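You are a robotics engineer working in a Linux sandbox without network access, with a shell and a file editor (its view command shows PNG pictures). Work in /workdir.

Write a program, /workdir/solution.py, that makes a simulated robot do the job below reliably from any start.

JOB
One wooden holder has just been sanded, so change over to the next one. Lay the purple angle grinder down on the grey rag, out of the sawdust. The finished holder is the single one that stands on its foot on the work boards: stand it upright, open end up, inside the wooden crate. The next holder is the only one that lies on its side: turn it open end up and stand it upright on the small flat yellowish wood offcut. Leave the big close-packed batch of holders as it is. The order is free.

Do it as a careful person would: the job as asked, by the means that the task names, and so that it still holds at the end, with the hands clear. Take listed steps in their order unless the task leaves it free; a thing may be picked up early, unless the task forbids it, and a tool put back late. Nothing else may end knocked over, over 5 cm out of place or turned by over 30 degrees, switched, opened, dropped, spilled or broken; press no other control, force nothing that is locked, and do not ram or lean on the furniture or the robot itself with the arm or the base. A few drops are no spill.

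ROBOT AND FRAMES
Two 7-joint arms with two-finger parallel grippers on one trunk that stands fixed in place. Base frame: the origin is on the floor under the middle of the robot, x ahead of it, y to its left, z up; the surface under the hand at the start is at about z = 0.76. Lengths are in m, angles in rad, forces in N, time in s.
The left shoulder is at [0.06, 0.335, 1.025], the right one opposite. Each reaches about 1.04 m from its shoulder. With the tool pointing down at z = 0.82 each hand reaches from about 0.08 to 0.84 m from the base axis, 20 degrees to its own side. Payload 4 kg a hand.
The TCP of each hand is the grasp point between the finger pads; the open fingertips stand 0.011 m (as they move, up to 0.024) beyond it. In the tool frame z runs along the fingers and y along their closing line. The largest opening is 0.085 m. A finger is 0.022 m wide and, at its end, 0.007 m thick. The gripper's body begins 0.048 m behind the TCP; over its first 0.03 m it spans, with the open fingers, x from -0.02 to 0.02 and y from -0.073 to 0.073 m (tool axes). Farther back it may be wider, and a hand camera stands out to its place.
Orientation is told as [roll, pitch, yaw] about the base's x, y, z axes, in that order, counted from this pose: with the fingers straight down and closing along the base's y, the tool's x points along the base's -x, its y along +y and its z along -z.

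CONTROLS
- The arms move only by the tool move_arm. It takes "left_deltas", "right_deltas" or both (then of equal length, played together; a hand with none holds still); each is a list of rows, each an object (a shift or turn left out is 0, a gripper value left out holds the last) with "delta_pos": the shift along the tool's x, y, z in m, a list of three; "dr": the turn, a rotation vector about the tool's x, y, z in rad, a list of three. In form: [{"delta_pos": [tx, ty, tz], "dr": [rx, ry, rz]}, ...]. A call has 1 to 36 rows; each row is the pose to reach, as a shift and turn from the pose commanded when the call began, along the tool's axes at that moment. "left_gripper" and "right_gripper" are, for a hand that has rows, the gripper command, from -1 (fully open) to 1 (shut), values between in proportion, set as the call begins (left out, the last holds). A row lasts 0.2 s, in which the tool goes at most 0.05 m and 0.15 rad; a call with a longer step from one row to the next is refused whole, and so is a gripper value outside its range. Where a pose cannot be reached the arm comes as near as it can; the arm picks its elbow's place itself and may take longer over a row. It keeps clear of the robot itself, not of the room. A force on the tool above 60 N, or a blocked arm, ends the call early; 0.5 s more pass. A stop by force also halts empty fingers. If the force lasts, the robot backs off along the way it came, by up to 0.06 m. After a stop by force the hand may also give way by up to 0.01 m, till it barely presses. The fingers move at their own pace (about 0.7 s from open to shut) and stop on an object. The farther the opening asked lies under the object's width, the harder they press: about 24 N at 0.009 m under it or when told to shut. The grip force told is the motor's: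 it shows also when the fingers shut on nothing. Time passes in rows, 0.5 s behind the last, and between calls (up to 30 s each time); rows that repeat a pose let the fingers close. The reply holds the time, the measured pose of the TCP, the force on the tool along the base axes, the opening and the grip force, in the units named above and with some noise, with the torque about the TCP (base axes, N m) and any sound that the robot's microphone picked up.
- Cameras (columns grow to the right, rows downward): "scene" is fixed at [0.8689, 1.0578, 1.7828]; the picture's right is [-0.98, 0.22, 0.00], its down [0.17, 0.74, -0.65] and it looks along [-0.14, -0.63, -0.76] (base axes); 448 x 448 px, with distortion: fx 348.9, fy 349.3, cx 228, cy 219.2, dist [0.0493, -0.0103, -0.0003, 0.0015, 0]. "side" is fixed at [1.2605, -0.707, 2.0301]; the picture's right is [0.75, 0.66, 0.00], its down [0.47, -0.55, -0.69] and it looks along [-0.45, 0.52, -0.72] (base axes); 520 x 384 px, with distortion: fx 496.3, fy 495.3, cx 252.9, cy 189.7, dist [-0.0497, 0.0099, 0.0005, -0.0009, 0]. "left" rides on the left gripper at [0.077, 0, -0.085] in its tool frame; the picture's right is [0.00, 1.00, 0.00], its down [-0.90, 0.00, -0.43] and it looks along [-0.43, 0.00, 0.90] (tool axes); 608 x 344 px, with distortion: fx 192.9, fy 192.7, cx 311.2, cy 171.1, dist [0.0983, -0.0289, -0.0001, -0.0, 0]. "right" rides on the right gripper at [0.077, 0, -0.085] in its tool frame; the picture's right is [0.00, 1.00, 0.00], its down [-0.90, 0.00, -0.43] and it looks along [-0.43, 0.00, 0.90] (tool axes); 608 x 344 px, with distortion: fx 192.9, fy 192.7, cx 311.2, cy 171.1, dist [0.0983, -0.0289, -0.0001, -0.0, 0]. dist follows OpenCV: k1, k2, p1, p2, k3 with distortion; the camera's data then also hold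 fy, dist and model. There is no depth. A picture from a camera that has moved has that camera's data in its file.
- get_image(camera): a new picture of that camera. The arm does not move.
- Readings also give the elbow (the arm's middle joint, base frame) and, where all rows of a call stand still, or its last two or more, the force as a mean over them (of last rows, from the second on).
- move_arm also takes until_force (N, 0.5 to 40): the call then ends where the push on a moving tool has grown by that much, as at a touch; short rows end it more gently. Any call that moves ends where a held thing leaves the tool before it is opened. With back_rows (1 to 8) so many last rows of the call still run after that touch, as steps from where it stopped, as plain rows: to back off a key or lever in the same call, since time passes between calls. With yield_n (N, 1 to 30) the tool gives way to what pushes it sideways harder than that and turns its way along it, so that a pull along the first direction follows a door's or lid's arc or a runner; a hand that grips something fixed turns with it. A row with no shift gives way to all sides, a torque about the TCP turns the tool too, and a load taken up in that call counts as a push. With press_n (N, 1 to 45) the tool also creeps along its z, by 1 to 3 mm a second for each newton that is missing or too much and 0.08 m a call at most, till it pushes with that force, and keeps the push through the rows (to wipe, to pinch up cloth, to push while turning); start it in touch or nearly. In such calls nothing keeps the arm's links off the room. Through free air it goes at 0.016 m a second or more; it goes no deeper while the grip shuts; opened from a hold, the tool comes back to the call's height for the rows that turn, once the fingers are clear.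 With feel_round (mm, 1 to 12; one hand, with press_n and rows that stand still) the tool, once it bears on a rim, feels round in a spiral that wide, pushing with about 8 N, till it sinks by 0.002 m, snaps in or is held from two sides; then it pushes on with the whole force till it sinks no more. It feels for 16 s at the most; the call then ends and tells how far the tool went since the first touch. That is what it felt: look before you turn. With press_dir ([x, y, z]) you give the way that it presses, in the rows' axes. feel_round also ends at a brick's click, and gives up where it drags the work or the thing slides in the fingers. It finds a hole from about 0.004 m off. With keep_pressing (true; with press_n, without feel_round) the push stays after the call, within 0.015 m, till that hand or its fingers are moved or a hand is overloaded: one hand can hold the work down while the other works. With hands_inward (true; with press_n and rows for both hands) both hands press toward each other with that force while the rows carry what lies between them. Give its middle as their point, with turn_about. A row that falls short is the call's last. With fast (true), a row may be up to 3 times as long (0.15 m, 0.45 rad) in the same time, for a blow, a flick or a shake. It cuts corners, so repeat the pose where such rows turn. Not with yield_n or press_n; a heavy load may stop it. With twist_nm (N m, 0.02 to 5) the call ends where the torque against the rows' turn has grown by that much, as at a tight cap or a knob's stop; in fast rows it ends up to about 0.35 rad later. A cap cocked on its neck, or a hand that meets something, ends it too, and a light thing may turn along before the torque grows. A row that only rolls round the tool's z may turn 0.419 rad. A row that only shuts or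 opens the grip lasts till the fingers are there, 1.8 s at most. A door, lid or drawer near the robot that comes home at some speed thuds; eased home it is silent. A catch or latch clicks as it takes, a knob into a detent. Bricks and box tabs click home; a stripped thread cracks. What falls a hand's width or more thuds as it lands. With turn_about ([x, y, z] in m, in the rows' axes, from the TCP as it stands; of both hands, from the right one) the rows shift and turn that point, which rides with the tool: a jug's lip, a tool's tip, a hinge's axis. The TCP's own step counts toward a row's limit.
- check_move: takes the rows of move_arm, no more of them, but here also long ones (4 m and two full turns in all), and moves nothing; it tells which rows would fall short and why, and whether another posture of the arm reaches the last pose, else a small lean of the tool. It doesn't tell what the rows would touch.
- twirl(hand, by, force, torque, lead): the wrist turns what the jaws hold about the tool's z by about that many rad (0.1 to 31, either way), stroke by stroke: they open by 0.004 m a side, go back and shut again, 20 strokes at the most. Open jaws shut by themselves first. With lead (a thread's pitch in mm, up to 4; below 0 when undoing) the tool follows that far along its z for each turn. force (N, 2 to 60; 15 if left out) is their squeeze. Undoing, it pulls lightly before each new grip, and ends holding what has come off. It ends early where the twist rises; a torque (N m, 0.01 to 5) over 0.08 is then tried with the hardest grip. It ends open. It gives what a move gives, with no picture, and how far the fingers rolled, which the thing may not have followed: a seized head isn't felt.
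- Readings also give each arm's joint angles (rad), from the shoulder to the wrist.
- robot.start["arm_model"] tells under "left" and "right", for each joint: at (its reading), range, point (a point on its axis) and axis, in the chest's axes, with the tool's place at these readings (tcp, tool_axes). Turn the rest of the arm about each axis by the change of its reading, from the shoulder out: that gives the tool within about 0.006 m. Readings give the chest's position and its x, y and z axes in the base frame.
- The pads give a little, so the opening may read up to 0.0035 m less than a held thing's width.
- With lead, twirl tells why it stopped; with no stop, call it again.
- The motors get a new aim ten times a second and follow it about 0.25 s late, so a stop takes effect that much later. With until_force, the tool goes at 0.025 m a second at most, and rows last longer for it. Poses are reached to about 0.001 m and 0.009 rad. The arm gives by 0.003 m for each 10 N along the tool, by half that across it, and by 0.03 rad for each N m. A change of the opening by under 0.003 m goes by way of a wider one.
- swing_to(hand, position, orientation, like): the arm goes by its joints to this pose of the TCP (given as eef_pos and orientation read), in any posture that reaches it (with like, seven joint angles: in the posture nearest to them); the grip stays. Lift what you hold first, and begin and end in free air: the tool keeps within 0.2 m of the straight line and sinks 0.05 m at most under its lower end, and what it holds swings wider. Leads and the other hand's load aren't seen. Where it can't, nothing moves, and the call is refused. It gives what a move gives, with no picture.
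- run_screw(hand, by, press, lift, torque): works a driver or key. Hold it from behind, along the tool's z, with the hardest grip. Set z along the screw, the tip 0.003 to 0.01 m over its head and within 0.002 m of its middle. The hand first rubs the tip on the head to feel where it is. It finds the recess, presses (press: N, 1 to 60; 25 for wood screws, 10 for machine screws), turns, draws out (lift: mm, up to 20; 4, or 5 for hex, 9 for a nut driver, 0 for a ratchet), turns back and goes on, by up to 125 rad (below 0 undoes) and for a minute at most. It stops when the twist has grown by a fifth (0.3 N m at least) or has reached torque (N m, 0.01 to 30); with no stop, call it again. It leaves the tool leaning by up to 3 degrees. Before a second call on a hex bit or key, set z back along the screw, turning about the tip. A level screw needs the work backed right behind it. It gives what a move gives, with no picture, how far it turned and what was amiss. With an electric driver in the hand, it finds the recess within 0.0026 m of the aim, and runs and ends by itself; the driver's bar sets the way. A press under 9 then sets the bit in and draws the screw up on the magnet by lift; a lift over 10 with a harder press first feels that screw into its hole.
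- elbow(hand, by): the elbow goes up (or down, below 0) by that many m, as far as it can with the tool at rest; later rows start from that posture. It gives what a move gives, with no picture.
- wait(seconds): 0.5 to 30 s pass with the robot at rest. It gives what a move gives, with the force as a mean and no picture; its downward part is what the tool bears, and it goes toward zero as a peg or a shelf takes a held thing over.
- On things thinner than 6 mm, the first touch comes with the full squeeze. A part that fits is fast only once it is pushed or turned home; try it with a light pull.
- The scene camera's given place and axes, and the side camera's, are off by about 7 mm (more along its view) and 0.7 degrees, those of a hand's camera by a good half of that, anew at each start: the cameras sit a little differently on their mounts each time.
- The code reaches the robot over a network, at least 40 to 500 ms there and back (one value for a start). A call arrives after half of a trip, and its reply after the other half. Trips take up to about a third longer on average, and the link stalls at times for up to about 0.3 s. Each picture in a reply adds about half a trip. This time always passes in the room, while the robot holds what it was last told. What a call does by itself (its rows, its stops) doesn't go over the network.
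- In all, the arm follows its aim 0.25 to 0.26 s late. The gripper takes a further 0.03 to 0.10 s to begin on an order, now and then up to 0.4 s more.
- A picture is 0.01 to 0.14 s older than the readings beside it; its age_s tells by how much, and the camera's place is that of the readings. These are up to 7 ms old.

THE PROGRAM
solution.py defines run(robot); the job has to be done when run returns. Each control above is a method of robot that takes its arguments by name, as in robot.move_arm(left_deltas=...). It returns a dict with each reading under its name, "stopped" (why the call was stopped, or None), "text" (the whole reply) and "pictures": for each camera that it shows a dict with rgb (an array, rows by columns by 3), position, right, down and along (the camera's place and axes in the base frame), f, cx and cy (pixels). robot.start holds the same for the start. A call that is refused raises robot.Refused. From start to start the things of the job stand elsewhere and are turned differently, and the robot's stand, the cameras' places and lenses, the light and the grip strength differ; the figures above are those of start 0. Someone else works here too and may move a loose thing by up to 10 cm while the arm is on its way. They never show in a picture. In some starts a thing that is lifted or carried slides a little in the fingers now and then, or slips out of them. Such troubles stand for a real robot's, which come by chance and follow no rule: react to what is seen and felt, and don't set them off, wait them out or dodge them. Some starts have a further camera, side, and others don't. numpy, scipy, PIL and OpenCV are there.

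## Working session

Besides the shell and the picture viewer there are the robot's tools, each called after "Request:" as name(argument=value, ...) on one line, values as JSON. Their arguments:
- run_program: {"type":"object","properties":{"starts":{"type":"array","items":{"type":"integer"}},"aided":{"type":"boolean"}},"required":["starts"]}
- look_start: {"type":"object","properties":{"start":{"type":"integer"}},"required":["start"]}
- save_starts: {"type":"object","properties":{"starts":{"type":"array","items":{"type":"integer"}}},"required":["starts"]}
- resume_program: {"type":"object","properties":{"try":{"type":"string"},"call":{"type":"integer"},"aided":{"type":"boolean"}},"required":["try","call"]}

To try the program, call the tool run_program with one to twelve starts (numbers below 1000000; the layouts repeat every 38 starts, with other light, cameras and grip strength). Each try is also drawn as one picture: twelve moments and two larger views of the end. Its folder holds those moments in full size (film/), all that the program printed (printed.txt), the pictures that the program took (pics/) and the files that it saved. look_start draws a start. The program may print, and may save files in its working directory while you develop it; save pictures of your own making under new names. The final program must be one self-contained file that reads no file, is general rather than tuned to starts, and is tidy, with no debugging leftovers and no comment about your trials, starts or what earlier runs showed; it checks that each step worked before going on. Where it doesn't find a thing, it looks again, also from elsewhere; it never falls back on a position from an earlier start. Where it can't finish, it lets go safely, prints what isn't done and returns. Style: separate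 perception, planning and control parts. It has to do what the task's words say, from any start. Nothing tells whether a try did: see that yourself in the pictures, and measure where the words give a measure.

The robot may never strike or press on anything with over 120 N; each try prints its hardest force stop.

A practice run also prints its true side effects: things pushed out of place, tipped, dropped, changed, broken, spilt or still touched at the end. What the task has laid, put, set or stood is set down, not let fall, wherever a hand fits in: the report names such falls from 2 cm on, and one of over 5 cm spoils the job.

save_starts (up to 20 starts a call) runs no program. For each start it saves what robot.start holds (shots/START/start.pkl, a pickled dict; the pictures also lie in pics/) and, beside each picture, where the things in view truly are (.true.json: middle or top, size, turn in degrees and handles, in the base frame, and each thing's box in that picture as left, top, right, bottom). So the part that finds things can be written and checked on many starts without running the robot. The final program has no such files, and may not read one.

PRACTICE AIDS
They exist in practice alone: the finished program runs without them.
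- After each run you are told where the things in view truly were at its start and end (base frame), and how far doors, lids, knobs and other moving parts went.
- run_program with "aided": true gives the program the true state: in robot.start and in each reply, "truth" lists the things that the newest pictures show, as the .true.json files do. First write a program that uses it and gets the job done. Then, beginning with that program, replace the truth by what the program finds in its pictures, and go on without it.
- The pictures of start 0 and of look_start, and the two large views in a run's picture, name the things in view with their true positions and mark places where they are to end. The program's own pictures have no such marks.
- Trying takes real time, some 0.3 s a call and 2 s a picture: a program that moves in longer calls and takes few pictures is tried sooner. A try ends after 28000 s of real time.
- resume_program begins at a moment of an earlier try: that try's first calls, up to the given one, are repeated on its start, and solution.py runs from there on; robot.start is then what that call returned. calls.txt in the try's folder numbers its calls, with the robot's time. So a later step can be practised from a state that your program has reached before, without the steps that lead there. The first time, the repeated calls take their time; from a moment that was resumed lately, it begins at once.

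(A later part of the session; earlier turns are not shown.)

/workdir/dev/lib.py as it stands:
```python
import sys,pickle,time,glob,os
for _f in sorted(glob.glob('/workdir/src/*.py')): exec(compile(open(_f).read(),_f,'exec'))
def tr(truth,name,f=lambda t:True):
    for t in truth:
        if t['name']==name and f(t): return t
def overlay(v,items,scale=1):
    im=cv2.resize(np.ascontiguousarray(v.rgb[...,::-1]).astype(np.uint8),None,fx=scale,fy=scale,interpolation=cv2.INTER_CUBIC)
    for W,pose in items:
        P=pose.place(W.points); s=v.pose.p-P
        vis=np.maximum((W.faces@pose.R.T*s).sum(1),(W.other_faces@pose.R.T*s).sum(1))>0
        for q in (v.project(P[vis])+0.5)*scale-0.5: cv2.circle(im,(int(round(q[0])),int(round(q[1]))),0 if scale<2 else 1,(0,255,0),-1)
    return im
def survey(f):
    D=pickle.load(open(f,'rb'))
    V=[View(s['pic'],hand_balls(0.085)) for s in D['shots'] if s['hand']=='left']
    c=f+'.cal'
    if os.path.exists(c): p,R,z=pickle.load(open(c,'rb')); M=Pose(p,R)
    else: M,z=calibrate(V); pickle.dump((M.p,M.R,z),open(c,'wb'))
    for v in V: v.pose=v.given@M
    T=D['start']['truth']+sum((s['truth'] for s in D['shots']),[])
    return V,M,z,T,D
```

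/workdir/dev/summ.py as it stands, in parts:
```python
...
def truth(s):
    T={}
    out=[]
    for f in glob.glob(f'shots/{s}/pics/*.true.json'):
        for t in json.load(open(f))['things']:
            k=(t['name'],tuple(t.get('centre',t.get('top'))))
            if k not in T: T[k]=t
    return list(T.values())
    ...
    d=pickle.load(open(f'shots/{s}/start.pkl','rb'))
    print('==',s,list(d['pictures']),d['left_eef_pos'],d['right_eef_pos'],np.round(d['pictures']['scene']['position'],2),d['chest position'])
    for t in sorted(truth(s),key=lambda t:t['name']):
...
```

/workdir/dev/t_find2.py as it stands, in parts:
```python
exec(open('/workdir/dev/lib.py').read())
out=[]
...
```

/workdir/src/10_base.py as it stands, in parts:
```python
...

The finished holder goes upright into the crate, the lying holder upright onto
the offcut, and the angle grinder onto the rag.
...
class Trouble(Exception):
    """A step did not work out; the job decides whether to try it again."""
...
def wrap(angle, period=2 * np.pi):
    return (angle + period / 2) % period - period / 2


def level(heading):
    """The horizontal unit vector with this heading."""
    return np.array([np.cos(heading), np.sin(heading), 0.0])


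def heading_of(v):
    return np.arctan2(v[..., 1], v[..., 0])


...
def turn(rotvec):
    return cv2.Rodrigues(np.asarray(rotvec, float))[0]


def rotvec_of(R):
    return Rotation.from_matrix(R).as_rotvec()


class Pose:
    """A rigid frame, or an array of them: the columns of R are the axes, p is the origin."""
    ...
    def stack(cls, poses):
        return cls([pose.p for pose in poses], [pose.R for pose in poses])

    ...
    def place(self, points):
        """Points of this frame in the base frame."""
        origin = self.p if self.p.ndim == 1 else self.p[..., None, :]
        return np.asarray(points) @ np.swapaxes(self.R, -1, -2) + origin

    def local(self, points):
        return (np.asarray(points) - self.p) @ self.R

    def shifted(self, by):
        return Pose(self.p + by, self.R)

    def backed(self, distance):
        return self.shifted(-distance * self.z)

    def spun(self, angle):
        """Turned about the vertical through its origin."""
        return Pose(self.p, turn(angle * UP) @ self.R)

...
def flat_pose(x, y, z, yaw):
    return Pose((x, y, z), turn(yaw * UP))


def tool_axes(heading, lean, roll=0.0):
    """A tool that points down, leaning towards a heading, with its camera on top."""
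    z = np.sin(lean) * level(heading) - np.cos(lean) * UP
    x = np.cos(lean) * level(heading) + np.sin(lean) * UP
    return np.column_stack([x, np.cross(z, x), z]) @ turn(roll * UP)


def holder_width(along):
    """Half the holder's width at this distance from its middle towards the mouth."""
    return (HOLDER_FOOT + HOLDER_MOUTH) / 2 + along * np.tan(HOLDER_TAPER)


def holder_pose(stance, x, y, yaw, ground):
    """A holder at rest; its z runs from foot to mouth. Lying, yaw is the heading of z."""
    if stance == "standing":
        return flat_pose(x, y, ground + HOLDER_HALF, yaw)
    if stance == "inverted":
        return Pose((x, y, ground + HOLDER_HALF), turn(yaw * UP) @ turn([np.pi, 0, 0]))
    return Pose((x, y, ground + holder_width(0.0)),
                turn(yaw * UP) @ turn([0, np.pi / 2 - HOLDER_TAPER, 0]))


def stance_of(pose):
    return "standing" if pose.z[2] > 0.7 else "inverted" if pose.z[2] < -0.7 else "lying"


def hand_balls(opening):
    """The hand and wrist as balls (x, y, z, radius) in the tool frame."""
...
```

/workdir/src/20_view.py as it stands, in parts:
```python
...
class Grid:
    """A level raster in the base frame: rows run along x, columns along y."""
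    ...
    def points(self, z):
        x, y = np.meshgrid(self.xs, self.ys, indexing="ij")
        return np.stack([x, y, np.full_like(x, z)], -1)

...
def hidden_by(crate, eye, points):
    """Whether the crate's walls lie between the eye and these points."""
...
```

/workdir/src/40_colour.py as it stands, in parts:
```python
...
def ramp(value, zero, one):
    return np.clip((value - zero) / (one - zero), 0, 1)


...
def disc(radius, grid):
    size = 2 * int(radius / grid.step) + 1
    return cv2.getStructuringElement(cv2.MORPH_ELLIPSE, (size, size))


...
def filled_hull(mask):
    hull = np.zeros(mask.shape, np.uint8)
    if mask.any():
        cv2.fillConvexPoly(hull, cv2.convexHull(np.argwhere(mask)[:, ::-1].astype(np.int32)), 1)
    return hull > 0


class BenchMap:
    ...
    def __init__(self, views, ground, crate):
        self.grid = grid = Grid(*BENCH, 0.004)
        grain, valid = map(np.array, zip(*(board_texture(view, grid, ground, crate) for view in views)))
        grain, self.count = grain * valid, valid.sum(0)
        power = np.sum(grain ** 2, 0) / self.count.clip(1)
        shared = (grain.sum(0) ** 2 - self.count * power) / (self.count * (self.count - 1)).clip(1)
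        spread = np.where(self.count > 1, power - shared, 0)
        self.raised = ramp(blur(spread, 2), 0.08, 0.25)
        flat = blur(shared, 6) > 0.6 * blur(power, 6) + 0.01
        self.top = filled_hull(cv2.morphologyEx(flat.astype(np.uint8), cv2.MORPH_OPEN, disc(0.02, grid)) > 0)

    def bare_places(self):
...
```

View /workdir/dev/m.png

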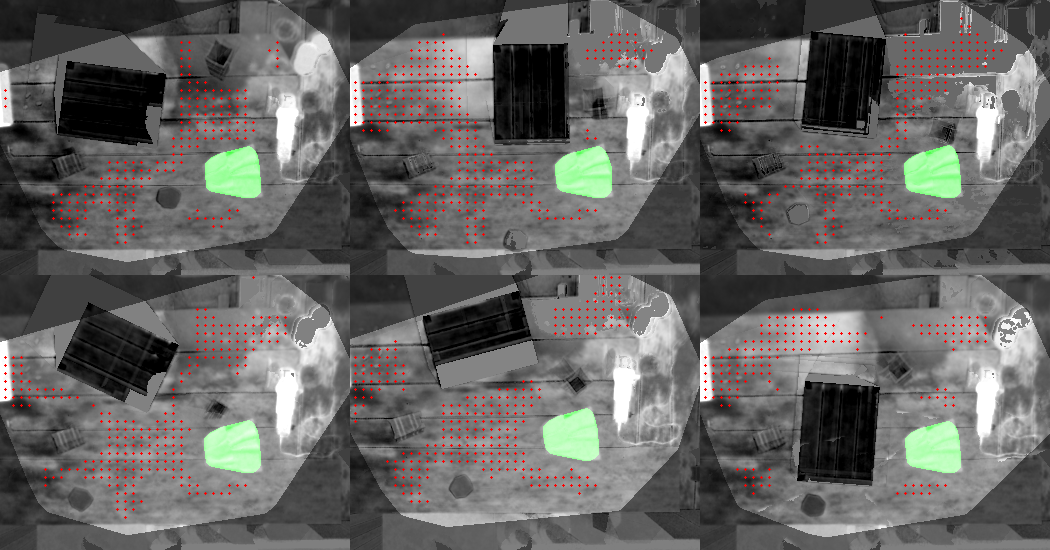

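```bash
cd /workdir; python3 - <<'E'
p='/workdir/src/40_colour.py'; s=open(p).read()
s=s.replace('''        self.top = filled_hull(cv2.morphologyEx(flat.astype(np.uint8), cv2.MORPH_OPEN, disc(0.02, grid)) > 0)
''','''        self.top = filled_hull(cv2.erode(flat.astype(np.uint8), disc(0.02, grid)) > 0)
''')
open(p,'w').write(s)
E
cat > src/50_plan.py <<'E'


# =============================================================================
# Planning: reach, clearance and routes
# =============================================================================

APPROACH = 0.09         # the hand comes in, and backs out, this far along its fingers
LEAST_CLEARANCE = 0.010
GOOD_CLEARANCE = 0.035


@dataclass
class Box:
    pose: Pose
    half: tuple
    flare: float = 0.0    # how much wider it gets per unit of its height

    def distance(self, points):
        x, y, z = np.moveaxis(self.pose.local(points), -1, 0)
        wider = self.flare * np.clip(z, -self.half[2], self.half[2])
        x, y, z = np.abs(x) - self.half[0] - wider, np.abs(y) - self.half[1] - wider, np.abs(z) - self.half[2]
        outside = np.sqrt(x.clip(0) ** 2 + y.clip(0) ** 2 + z.clip(0) ** 2)
        return outside + np.minimum(np.maximum(np.maximum(x, y), z), 0)


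def holder_boxes(holder):
    return [Box(holder, (holder_width(0.0), holder_width(0.0), HOLDER_HALF), np.tan(HOLDER_TAPER))]


def crate_boxes(crate):
    (x, y), z, wall, post = CRATE_HALF, CRATE_HEIGHT / 2, CRATE_WALL / 2, CRATE_POST / 2
    parts = [((side * (x - wall), 0, z), (wall, y, z)) for side in (-1, 1)]
    parts += [((0, side * (y - wall), z), (x, wall, z)) for side in (-1, 1)]
    parts += [((a * (x - CRATE_WALL - post), b * (y - CRATE_WALL - post), z), (post, post, z))
              for a in (-1, 1) for b in (-1, 1)]
    return [Box(crate @ Pose(centre), half) for centre, half in parts]


def grinder_boxes(grinder):
    return [Box(grinder @ Pose(((GRINDER_TAIL + 0.06) / 2, 0, 0)), ((0.06 - GRINDER_TAIL) / 2, 0.031, 0.033)),
            Box(grinder @ Pose(((GRINDER_NOSE + 0.06) / 2, 0, 0)), ((GRINDER_NOSE - 0.06) / 2, 0.04, 0.04)),
            Box(grinder @ Pose(GRINDER_PAD), (GRINDER_PAD_RADIUS, 0.016, GRINDER_PAD_RADIUS))]


def offcut_boxes(offcut):
    return [Box(offcut @ Pose((0, 0, OFFCUT_HEIGHT / 2)), (0.041, 0.041, OFFCUT_HEIGHT / 2))]


def rag_boxes(rag, ground):
    (x, y), size, angle = cv2.minAreaRect(rag.astype(np.float32))
    return [Box(flat_pose(x, y, ground + 0.015, deg(angle)), (size[0] / 2 - 0.015, size[1] / 2 - 0.015, 0.015))]


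HOLDER_BALLS = np.array([(a * (holder_width(z) - 0.008), b * (holder_width(z) - 0.008), z, 0.009)
                         for a, b in itertools.product((-1, 0, 1), repeat=2)
                         for z in (-0.05, -0.025, 0.0, 0.025, 0.05)])
GRINDER_BALLS = np.array(
    [(x, 0, 0, 0.032) for x in np.arange(GRINDER_TAIL + 0.025, GRINDER_NOSE - 0.02, 0.025)]
    + [(*(GRINDER_PAD + 0.042 * np.array([np.cos(a), 0, np.sin(a)])), 0.014) for a in np.arange(10) * np.pi / 5])


def balls_in(frame, balls):
    return np.column_stack([frame.place(balls[:, :3]), balls[:, 3]])


def clearance(poses, balls, boxes):
    """For each pose, the least distance between balls that ride with it and the boxes."""
    centres = poses.place(balls[:, :3])
    least = np.full(centres.shape[:-2], 1.0)
    low, high = centres.reshape(-1, 3).min(0), centres.reshape(-1, 3).max(0)
    for box in boxes:
        if np.linalg.norm(box.pose.p - box.pose.p.clip(low, high)) < np.linalg.norm(box.half) + 0.15:
            least = np.minimum(least, np.min(box.distance(centres) - balls[:, 3], -1))
    return least


def tightness(clear, least=LEAST_CLEARANCE, good=GOOD_CLEARANCE):
    """A cost: 0 with good clearance, 1 with the least allowed, infinite below it."""
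    return np.where(clear < least, np.inf, ramp(clear, good, least) ** 2)


@dataclass
class Scene:
    """What is known of the bench."""

    ground: float
    crate: Pose
    finished: Pose
    next: Pose
    offcut: Pose
    grinder: Pose
    rag: np.ndarray
    bare: np.ndarray

    def boxes(self, *without):
        parts = {"bench": [Box(Pose((0.8, 0.3, self.ground - 0.5)), (1.0, 1.5, 0.492))],
                 "crate": crate_boxes(self.crate), "finished": holder_boxes(self.finished),
                 "next": holder_boxes(self.next), "offcut": offcut_boxes(self.offcut),
                 "grinder": grinder_boxes(self.grinder), "rag": rag_boxes(self.rag, self.ground)}
        return [box for name, boxes in parts.items() if name not in without for box in boxes]

    def in_crate(self, point):
        return bool(np.all(np.abs(self.crate.local(point)[:2]) < CRATE_HALF))

    def support_under(self, point):
        if self.in_crate(point):
            return self.ground + CRATE_FLOOR
        return self.ground + OFFCUT_HEIGHT * (gap(point, self.offcut.p) < 0.03)


class Reach:
    """What one arm can reach with its elbow up."""

    def __init__(self, start, side):
        model = start["arm_model"][side]
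        self.side = side
        self.mirror = 1 if side == "left" else -1
        joints = np.array([model["point"][1], model["point"][3], model["point"][5], model["tcp"]])
        self.shoulder = np.array(start["chest position"]) + np.array(start["chest axes"]).T @ joints[0]
        self.upper, self.fore, self.hand = np.linalg.norm(np.diff(joints, axis=0), axis=1)
        self.nearest, self.farthest = 0.29, self.upper + self.fore - 0.008

    def _span(self, tool):
        return tool.backed(self.hand).p - self.shoulder

    def joints(self, tool):
        span = self._span(tool)
        length, heading = np.linalg.norm(span, axis=-1), heading_of(span)
        a, b = self.upper, self.fore
        elbow = np.pi - np.arccos(np.clip((a * a + b * b - length ** 2) / (2 * a * b), -1, 1))
        lift = np.arccos(span[..., 2] / length) - np.arccos(
            np.clip((a * a + length ** 2 - b * b) / (2 * a * length), -1, 1))
        forearm = Rotation.from_euler("ZY", np.stack([heading, lift + elbow], -1)).as_matrix()
        m = np.swapaxes(forearm, -1, -2) @ tool.R * (-1, -1, 1)
        wrist = np.stack([np.arctan2(m[..., 1, 2], m[..., 0, 2]), np.arccos(m[..., 2, 2].clip(-1, 1)),
                          np.arctan2(m[..., 2, 1], -m[..., 2, 0])], -1)
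        flipped = wrap(wrist * (1, -1, 1) + (np.pi, 0, np.pi))
        better = np.abs(flipped[..., ::2]).max(-1) + 0.3 < np.abs(wrist[..., ::2]).max(-1)
        wrist = np.where(better[..., None], flipped, wrist) * (self.mirror, 1, self.mirror)
        return np.concatenate([np.stack([-self.mirror * heading, lift, 0 * lift, elbow], -1), wrist], -1)

    def cost(self, tool):
        """How awkward a pose is; infinite if it is out of reach."""
        length, q = np.linalg.norm(self._span(tool), axis=-1), np.abs(self.joints(tool))
        roll = np.maximum(q[..., 4], q[..., 6])
        cost = (0.5 * ramp(length, self.farthest - 0.03, self.farthest) ** 2 + ramp(length, 0.40, self.nearest) ** 2
                + 0.08 * roll + ramp(roll, 1.9, 2.7) + ramp(q[..., 5], 1.6, 1.95) + ramp(q[..., 0], 1.2, 2.0))
        able = (length > self.nearest) & (length < self.farthest) & (roll < 2.7) & (q[..., 5] < 1.95)
        return np.where(able, cost, np.inf)

    def within(self, tool):
        """The pose, shifted level towards or away from the shoulder if it is out of reach."""
        span = self._span(tool)
        flat = np.linalg.norm(span[..., :2], axis=-1)
        limits = [np.sqrt(np.maximum(r * r - span[..., 2] ** 2, 0.01))
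                  for r in (self.nearest - 0.01, self.farthest + 0.002)]
        return tool.shifted(span * (1, 1, 0) * (np.clip(flat, *limits) / flat - 1)[..., None])

    def heading_to(self, point):
        return heading_of(np.asarray(point)[..., :2] - self.shoulder[:2])


def whole_hand(opening=MAX_OPENING):
    return np.vstack([hand_balls(opening), CAMERA_BALLS])


def access_cost(reach, tools, boxes, opening=MAX_OPENING):
    """The cost of coming in to each of these poses along the fingers, or of backing out of it."""
    cost = reach.cost(tools)
    hand = whole_hand(opening)
    worst = np.zeros_like(cost)
    for back in (0.0, APPROACH / 2, APPROACH):
        able = np.isfinite(cost + worst)
        if able.any():
            worst[able] = np.maximum(worst[able], tightness(clearance(tools[able].backed(back), hand, boxes)))
    return cost + worst + 0.3 * reach.cost(reach.within(tools.backed(APPROACH)))


def between(start, end, shares):
    """Poses on the straight way from one to the other."""
    shares = np.asarray(shares, float)[:, None]
    spin = Rotation.from_rotvec(shares * rotvec_of(end.R @ start.R.T)).as_matrix()
    return Pose(start.p + shares * (end.p - start.p), spin @ start.R)


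def angle_between(a, b):
    return np.linalg.norm(rotvec_of(a.R.T @ b.R))


def plan_route(reach, start, goal, balls, boxes):
    """Waypoints to the goal: straight if that is clear, else up, across and down, as low as is safe."""
    def clear(a, b):
        count = 3 + int(np.linalg.norm(b.p - a.p) / 0.012 + angle_between(a, b) / 0.06)
        return clearance(reach.within(between(a, b, np.linspace(0, 1, count))), balls, boxes).min()

    leaving, arriving = (min(clear(end, end), GOOD_CLEARANCE) - 0.003 for end in (start, goal))
    if gap(start.p, goal.p) < 0.05 and clear(start, goal) >= min(leaving, arriving):
        return [goal]
    best, best_slack = None, -np.inf
    for height in np.arange(min(start.p[2], goal.p[2]), max(1.28, start.p[2] + 0.01), 0.02):
        for back in (0.0, 0.06):
            a, b = (end.backed(back * (end.p[2] < height)) for end in (start, goal))
            a, b = (reach.within(end.shifted(max(height - end.p[2], 0) * UP)) for end in (a, b))
            slack = min(clear(start, a) - leaving, clear(b, goal) - arriving, clear(a, b) - GOOD_CLEARANCE + 0.005)
            if slack >= 0:
                return [a, b, goal]
            if slack > best_slack:
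                best, best_slack = [a, b, goal], slack
    if best_slack + min(leaving, arriving) < min(leaving, arriving, 0.004) - 0.002:
        raise Trouble("no clear way")
    return best


def plan_viewpoints(reach, scene, target, distance, count):
    """Tool poses from which the camera has the target in plain view, from well apart."""
    options = []
    for side, slant, roll in itertools.product(deg(np.arange(-120, 121, 20)), deg((0, 15, 30, 45)), (0,)):
        heading = reach.heading_to(target) + side
        axes = tool_axes(heading, slant + deg(20), roll)
        eye = target - distance * (np.sin(slant) * level(heading) - np.cos(slant) * UP)
        options.append(Pose(eye - axes @ CAMERA_IN_TOOL.p, axes))
    tools = Pose.stack(options)
    eyes = (tools @ CAMERA_IN_TOOL).p
    around = target + 0.045 * np.array([level(a) for a in np.arange(6) * np.pi / 3])
    cost = reach.cost(tools) + tightness(clearance(tools, whole_hand(), scene.boxes()), 0.03, 0.06)
    cost += [3 * hidden_by(scene.crate, eye, around).mean() for eye in eyes]
    chosen = []
    while len(chosen) < count and np.isfinite(cost.min()):
        chosen.append(tools[np.argmin(cost)])
        cost = cost + 3 * ramp(np.linalg.norm(eyes - eyes[np.argmin(cost)], axis=1), 0.8 * distance, 0)
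    return chosen


# =============================================================================
# Planning: moving a holder
# =============================================================================

@dataclass
class Transfer:
    """Take a thing with the tool at `pick`, held as `grip` (tool in the thing's frame), to `target`."""

    pick: Pose
    grip: Pose
    target: Pose
    final: bool = True
    side: str = "left"


def holder_grips():
    """Grips across two opposite walls, in the holder's frame, with their costs."""
    grips, costs = [], []
    for lean in (0, 10, 20, 25, 30, 35, 40, 45, 50, 55, 60, 65, 70, 80, 90, 100, 110, 120, 130, 140, 150, 165):
        spots = (0.042, 0.030) if lean < 70 else (0.030, 0.0) if lean <= 100 else (-0.02, -0.04)
        for along, back, roll in itertools.product(spots, (0.0, 0.012), (0.0, np.pi)):
            grip = Pose(along * UP, tool_axes(0.0, deg(lean), roll)).backed(back)
            palm = hand_balls(0.066)
            clear = clearance(grip, palm[np.abs(palm[:, 1]) < 0.03], holder_boxes(Pose()))
            if clear > 0.006 and grip.p[2] < 0.046:
                grips.append(grip)
                costs.append(15 * back + 8 * abs(along) + 0.1 * (roll > 0))
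    return Pose.stack(grips), np.array(costs)


GRIPS, GRIP_COSTS = holder_grips()
QUARTERS = [Pose(R=turn(k * np.pi / 2 * UP)) for k in range(4)]


def holder_access(reach, holders, boxes, wanted=None):
    """Costs [pose, quarter, grip] of the open hand coming to holders at these poses."""
    wanted = np.ones(len(GRIPS), bool) if wanted is None else wanted
    cost = np.full((len(holders), 4, len(GRIPS)), np.inf)
    for k, quarter in enumerate(QUARTERS):
        tools = (holders @ quarter)[:, None] @ GRIPS[wanted]
        usable = (tools.z[..., 2] < -0.15) & (np.abs(tools.R[..., 2, 1]) < 0.6)
        part = np.full(usable.shape, np.inf)
        if usable.any():
            tools = tools[usable]
            part[usable] = access_cost(reach, tools, boxes) + 0.3 * ramp(tools.R[:, 2, 0], 0.0, -0.5)
        cost[:, k, wanted] = part
    return cost


def holder_picks(reach, holder, boxes):
    """For each grip, the cost and the tool pose of its best pick. The jaws may square a slanted holder."""
    best, picks = np.full(len(GRIPS), np.inf), Pose(GRIPS.p, GRIPS.R)
    hand = hand_balls(MAX_OPENING)
    for skew in deg((0, 4, -4, 8, -8, 12, -12, 16, -16, 20, -20, 25, -25)):
        costs = holder_access(reach, Pose.stack([holder]), boxes) if skew == 0 else None
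        for k, quarter in enumerate(QUARTERS):
            tools = (holder @ quarter @ GRIPS).spun(skew)
            usable = (tools.z[:, 2] < -0.15) & (np.abs(tools.R[:, 2, 1]) < 0.6) & (best > 8 * abs(skew))
            if not usable.any():
                continue
            tools, cost = tools[usable], np.full(len(GRIPS), np.inf)
            room = np.min([clearance(tools.backed(back), hand, holder_boxes(holder))
                           for back in np.arange(0, 0.06, 0.01)], 0)
            cost[usable] = (access_cost(reach, tools, boxes) + tightness(room, 0.002, 0.007) + 8 * abs(skew)
                            + 0.6 * ramp(tools.R[:, 2, 0], 0.0, -0.5))
            better = cost < best
            best[better] = cost[better]
            picks.p[better], picks.R[better] = tools.p[better[usable]], tools.R[better[usable]]
    return best + GRIP_COSTS, picks


def best_places(reach, targets, extra, boxes, wanted=None):
    """For each grip, the cost and the holder's pose of its best placing among the targets."""
    cost = holder_access(reach, targets, boxes, wanted) + np.reshape(extra, (-1, 1, 1))
    cost = cost.reshape(-1, len(GRIPS))
    index, quarter = np.divmod(cost.argmin(0), 4)
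    return cost.min(0), targets[index] @ Pose.stack(QUARTERS)[quarter]


def crate_places(reach, scene):
    """Places for the holder upright in the crate, the middle preferred."""
    spots = np.array(list(itertools.product(np.linspace(-0.12, 0.12, 13), np.linspace(-0.08, 0.08, 9), [0.0])))
    places = scene.crate.place(spots)
    spots, places = (v[gap(places, reach.shoulder) < 1.0] for v in (spots, places))
    targets = [holder_pose("standing", x, y, reach.heading_to((x, y)) + side, scene.ground + CRATE_FLOOR)
               for x, y, _ in places for side in deg((0, 18, -18, 36, -36))]
    if not targets:
        return np.full(len(GRIPS), np.inf), GRIPS
    targets = Pose.stack(targets)
    extra = 2 * np.repeat(np.linalg.norm(spots, axis=1), 5)
    extra += tightness(clearance(targets, HOLDER_BALLS, crate_boxes(scene.crate)), 0.015, 0.04)
    upright = (GRIPS.z[:, 2] < -0.45) & (GRIPS.R[:, 2, 0] >= 0)
    return best_places(reach, targets, extra, scene.boxes("finished"), upright)


def offcut_places(reach, scene):
    """Places for the holder upright on the offcut; square with it, all four feet bear."""
    turns = deg(np.arange(-45, 45, 7.5))
    targets = Pose.stack([holder_pose("standing", *scene.offcut.p[:2], scene.offcut.yaw + angle,
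                                      scene.ground + OFFCUT_HEIGHT) for angle in turns])
    return best_places(reach, targets, 0.5 * np.abs(turns), scene.boxes("next"))


def resting_spots(reach, scene, name, count=12):
    """Bare spots well within reach, apart from each other, for putting a holder down in between."""
    holder = getattr(scene, name)
    spots = np.column_stack([scene.bare, np.full(len(scene.bare), scene.ground + 0.02)])
    if not len(spots):
        return []
    room = clearance(Pose(spots), np.zeros((1, 4)), scene.boxes(name, "bench"))
    cost = (tightness(room, 0.08, 0.16) + gap(spots, holder.p) + 3 * np.abs(gap(spots, reach.shoulder) - 0.58)
            + np.where([scene.in_crate(spot) for spot in spots], np.inf, 0))
    chosen = []
    while len(chosen) < count and np.isfinite(cost.min()):
        chosen.append(spots[np.argmin(cost)])
        cost[gap(spots, chosen[-1]) < 0.06] = np.inf
    return chosen


def plan_holder(reach, scene, name, places):
    """The next transfer of a holder towards `places`: directly, or to a rest where it can be taken anew."""
    holder, boxes = getattr(scene, name), scene.boxes(name)
    place_cost, targets = places
    pick_cost, picks = holder_picks(reach, holder, boxes)
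    if not np.isfinite(pick_cost).any():
        raise Trouble("the holder cannot be gripped where it is")
    if not np.isfinite(place_cost).any():
        raise Trouble("the holder's place cannot be reached")
    grip = np.argmin(pick_cost + place_cost)
    best = pick_cost[grip] + place_cost[grip]
    plan = Transfer(picks[grip], GRIPS[grip], targets[grip]) if np.isfinite(best) else None
    regrip = 2.0
    if best < regrip + pick_cost.min() + (place_cost + GRIP_COSTS).min():
        return plan

    wanted = (pick_cost < pick_cost.min() + 1.5) | (place_cost < place_cost.min() + 1.0)
    stance, yaws = (("standing", np.arange(0, 90, 15)) if stance_of(holder) == "standing"
                    else ("lying", np.arange(0, 360, 15)))
    for spot in resting_spots(reach, scene, name):
        rests = Pose.stack([holder_pose(stance, *spot[:2], yaw, scene.ground) for yaw in deg(yaws)])
        access = holder_access(reach, rests, boxes, wanted)
        onward = np.min(access + place_cost + GRIP_COSTS, (1, 2)).clip(max=20)
        turned = np.array([(picks.R * (rests @ quarter).R[:, None] @ GRIPS.R).sum((-1, -2)) * 0
                           + np.sum(picks.R * ((rests @ quarter).R[:, None] @ GRIPS.R), (-1, -2))
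                           for quarter in QUARTERS]).swapaxes(0, 1)
        cost = (regrip + access + pick_cost + onward[:, None, None] + gap(spot, holder.p)
                + 0.2 * np.arccos(np.clip((turned - 1) / 2, -1, 1)))
        if cost.min() < best:
            best = cost.min()
            rest, quarter, grip = np.unravel_index(np.argmin(cost), cost.shape)
            plan = Transfer(picks[grip], GRIPS[grip], rests[rest] @ QUARTERS[quarter], final=False)
    if plan is None:
        raise Trouble("no room to take the holder anew")
    return plan
E
python3 - <<'E'
p='/workdir/src/50_plan.py'; s=open(p).read()
s=s.replace('''np.array([(picks.R * (rests @ quarter).R[:, None] @ GRIPS.R).sum((-1, -2)) * 0
                           + np.sum(picks.R * ((rests @ quarter).R[:, None] @ GRIPS.R), (-1, -2))
                           for quarter in QUARTERS]).swapaxes(0, 1)''','''np.stack([np.sum(picks.R * ((rests @ quarter).R[:, None] @ GRIPS.R), (-1, -2))
                           for quarter in QUARTERS], 1)''')
s=s.replace('''        costs = holder_access(reach, Pose.stack([holder]), boxes) if skew == 0 else None
        for k, quarter in enumerate(QUARTERS):
            tools = (holder''','''        for quarter in QUARTERS:
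            tools = (holder''')
s=s.replace('''forearm = Rotation.from_euler("ZY", np.stack([heading, lift + elbow], -1)).as_matrix()''','''angles = np.stack([heading, lift + elbow], -1)
        forearm = Rotation.from_euler("ZY", angles.reshape(-1, 2)).as_matrix().reshape(tool.R.shape)''')
open(p,'w').write(s)
E
cat >> dev/lib.py <<'E'
sys.path.insert(0,'/workdir/dev')
def true_scene(s):
    import summ
    T=summ.truth(s); z=0.782
    c=tr(T,'crate'); h=tr(T,'rough wooden holder',lambda t:t['tilt']<30); l=tr(T,'rough wooden holder',lambda t:t['tilt']>30); o=tr(T,'wood offcut'); g=tr(T,'angle grinder'); r=tr(T,'grey rag')
    G=Grid((-0.1,0.1),(-0.13,0.09),0.01); rag=G.points(0)[...,:2].reshape(-1,2)+r['centre'][:2]
    off=np.array(l['centre'][:2])-[0.635,0.82]
    bare=Grid((0.38,1.1),(0.1,0.95),0.032).points(0)[...,:2].reshape(-1,2)+off
    S=Scene(z,flat_pose(*c['top'][:2],z,deg(c['yaw'])),holder_pose('standing',*h['centre'][:2],deg(h['yaw']),z),holder_pose('lying',*l['centre'][:2],deg(110),z),flat_pose(*o['centre'][:2],z,deg(o['yaw'])),flat_pose(*g['centre'],deg(-4)),rag,bare)
    return S,pickle.load(open(f'/workdir/shots/{s}/start.pkl','rb'))
def ld(tool): return f"({tool.p[0]:.2f},{tool.p[1]:.2f},{tool.p[2]:.2f} h{np.degrees(heading_of(tool.z)):.0f} l{np.degrees(np.arccos(-tool.z[2])):.0f}{'^' if tool.R[2,0]>0 else 'v'})"
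E
cat > dev/t_plan.py <<'E'
exec(open('/workdir/dev/lib.py').read())
os.chdir('/workdir'); print(len(GRIPS))
for s in range(28):
    S,st=true_scene(s); R=Reach(st,'left'); t=time.time()
    ns=[level(S.crate.yaw+k*np.pi/2) for k in range(4)]; n=max(ns,key=lambda n:n@(R.shoulder-S.crate.p))
    res=[]
    for D in np.arange(0,0.2,0.02):
        c,tg=crate_places(R,replace(S,crate=S.crate.shifted(D*n)))
        if np.isfinite(c.min()):
            g=np.argmin(c); res.append(f"{D:.2f}:{c.min():.1f}{ld(tg[g]@GRIPS[g])[-6:]}")
            if c.min()<0.8 or len(res)>2: break
    pc,pk=holder_picks(R,S.finished,S.boxes('finished')); g=np.argmin(pc)
    print(s,f"r={gap(S.crate.p,R.shoulder):.2f}",' '.join(res),'| pick',f'{pc.min():.1f}',ld(pk[g]),f'{time.time()-t:.1f}s')
E
python3 dev/t_plan.py
```

```text
136
0 r=0.88 0.00:0.1 l40^) | pick 0.7 (1.02,0.22,0.84 h-25 l80^) 1.9s
1 r=0.93 0.00:0.2 l45^) | pick 0.3 (0.97,0.18,0.85 h22 l70^) 1.3s
2 r=0.96 0.00:1.4 l45^) 0.02:0.9 l50^) 0.04:0.5 l50^) | pick 0.3 (0.75,0.23,0.85 h-32 l70^) 2.1s
3 r=0.78 0.00:0.0 l25^) | pick 0.4 (0.87,0.12,0.88 h-29 l30^) 2.9s
4 r=1.02 0.12:0.9 l40^) 0.14:0.4 l40^) | pick 0.2 (0.86,0.19,0.84 h-52 l80^) 4.5s
5 r=0.64 0.00:0.00 l0v) | pick 0.3 (0.89,0.28,0.85 h40 l70^) 5.3s
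6 r=0.90 0.00:0.1 l45^) | pick 0.4 (0.90,0.12,0.88 h12 l40^) 0.8s
7 r=0.91 0.00:0.2 l50^) | pick 0.8 (0.93,0.14,0.88 h29 l65^) 0.8s
8 r=0.87 0.00:0.0 l40^) | pick 0.4 (0.85,0.13,0.88 h16 l30^) 1.2s
9 r=0.93 0.02:0.7 l45^) | pick 0.2 (0.84,0.16,0.85 h-16 l70^) 1.2s
10 r=0.71 0.00:0.0 l20^) | pick 0.3 (0.89,0.17,0.85 h22 l70^) 3.3s
11 r=0.86 0.00:0.0 l35^) | pick 0.9 (0.85,0.10,0.88 h6 l30^) 0.9s
12 r=0.89 0.00:0.7 l40^) | pick 0.6 (0.84,0.14,0.88 h44 l55^) 0.8s
13 r=0.92 0.00:0.1 l45^) | pick 0.3 (0.76,0.11,0.87 h-18 l20^) 0.7s
14 r=0.96 0.06:0.9 l40^) 0.08:0.4 l40^) | pick 0.1 (0.81,0.22,0.84 h-34 l80^) 2.6s
15 r=0.87 0.00:0.4 l40^) | pick 0.9 (0.88,0.13,0.88 h39 l65^) 1.1s
16 r=0.98 0.06:0.9 l45^) 0.08:0.4 l40^) | pick 0.5 (1.00,0.18,0.85 h18 l70^) 2.5s
17 r=0.95 0.02:1.0 l45^) 0.04:0.5 l45^) | pick 0.2 (1.01,0.12,0.84 h-17 l80^) 2.0s
18 r=0.96 0.06:0.9 l40^) 0.08:0.5 l40^) | pick 0.3 (0.98,0.13,0.85 h0 l70^) 3.3s
19 r=0.91 0.00:0.1 l50^) | pick 1.6 (0.97,0.14,0.88 h25 l70^) 1.0s
20 r=0.95 0.00:0.7 l45^) | pick 0.2 (0.89,0.11,0.85 h-22 l70^) 0.8s
21 r=0.95 0.00:0.7 l45^) | pick 0.4 (1.04,0.17,0.84 h-23 l80^) 0.8s
22 r=0.89 0.00:0.4 l40^) | pick 0.4 (0.93,0.23,0.88 h-32 l45^) 1.0s
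23 r=0.94 0.00:1.0 l45^) 0.02:0.5 l45^) | pick 1.6 (1.02,0.15,0.87 h-37 l80^) 1.4s
24 r=0.95 0.00:1.2 l45^) 0.02:0.4 l45^) | pick 1.3 (0.94,0.22,0.85 h38 l70^) 1.4s
25 r=0.86 0.00:0.0 l40^) | pick 1.6 (1.05,0.20,0.84 h-14 l80^) 1.4s
26 r=0.91 0.00:0.6 l45^) | pick 0.3 (0.76,0.14,0.87 h-35 l10^) 1.0s
27 r=0.92 0.00:0.5 l50^) | pick 0.3 (0.76,0.10,0.87 h0 l20^) 0.9s
```

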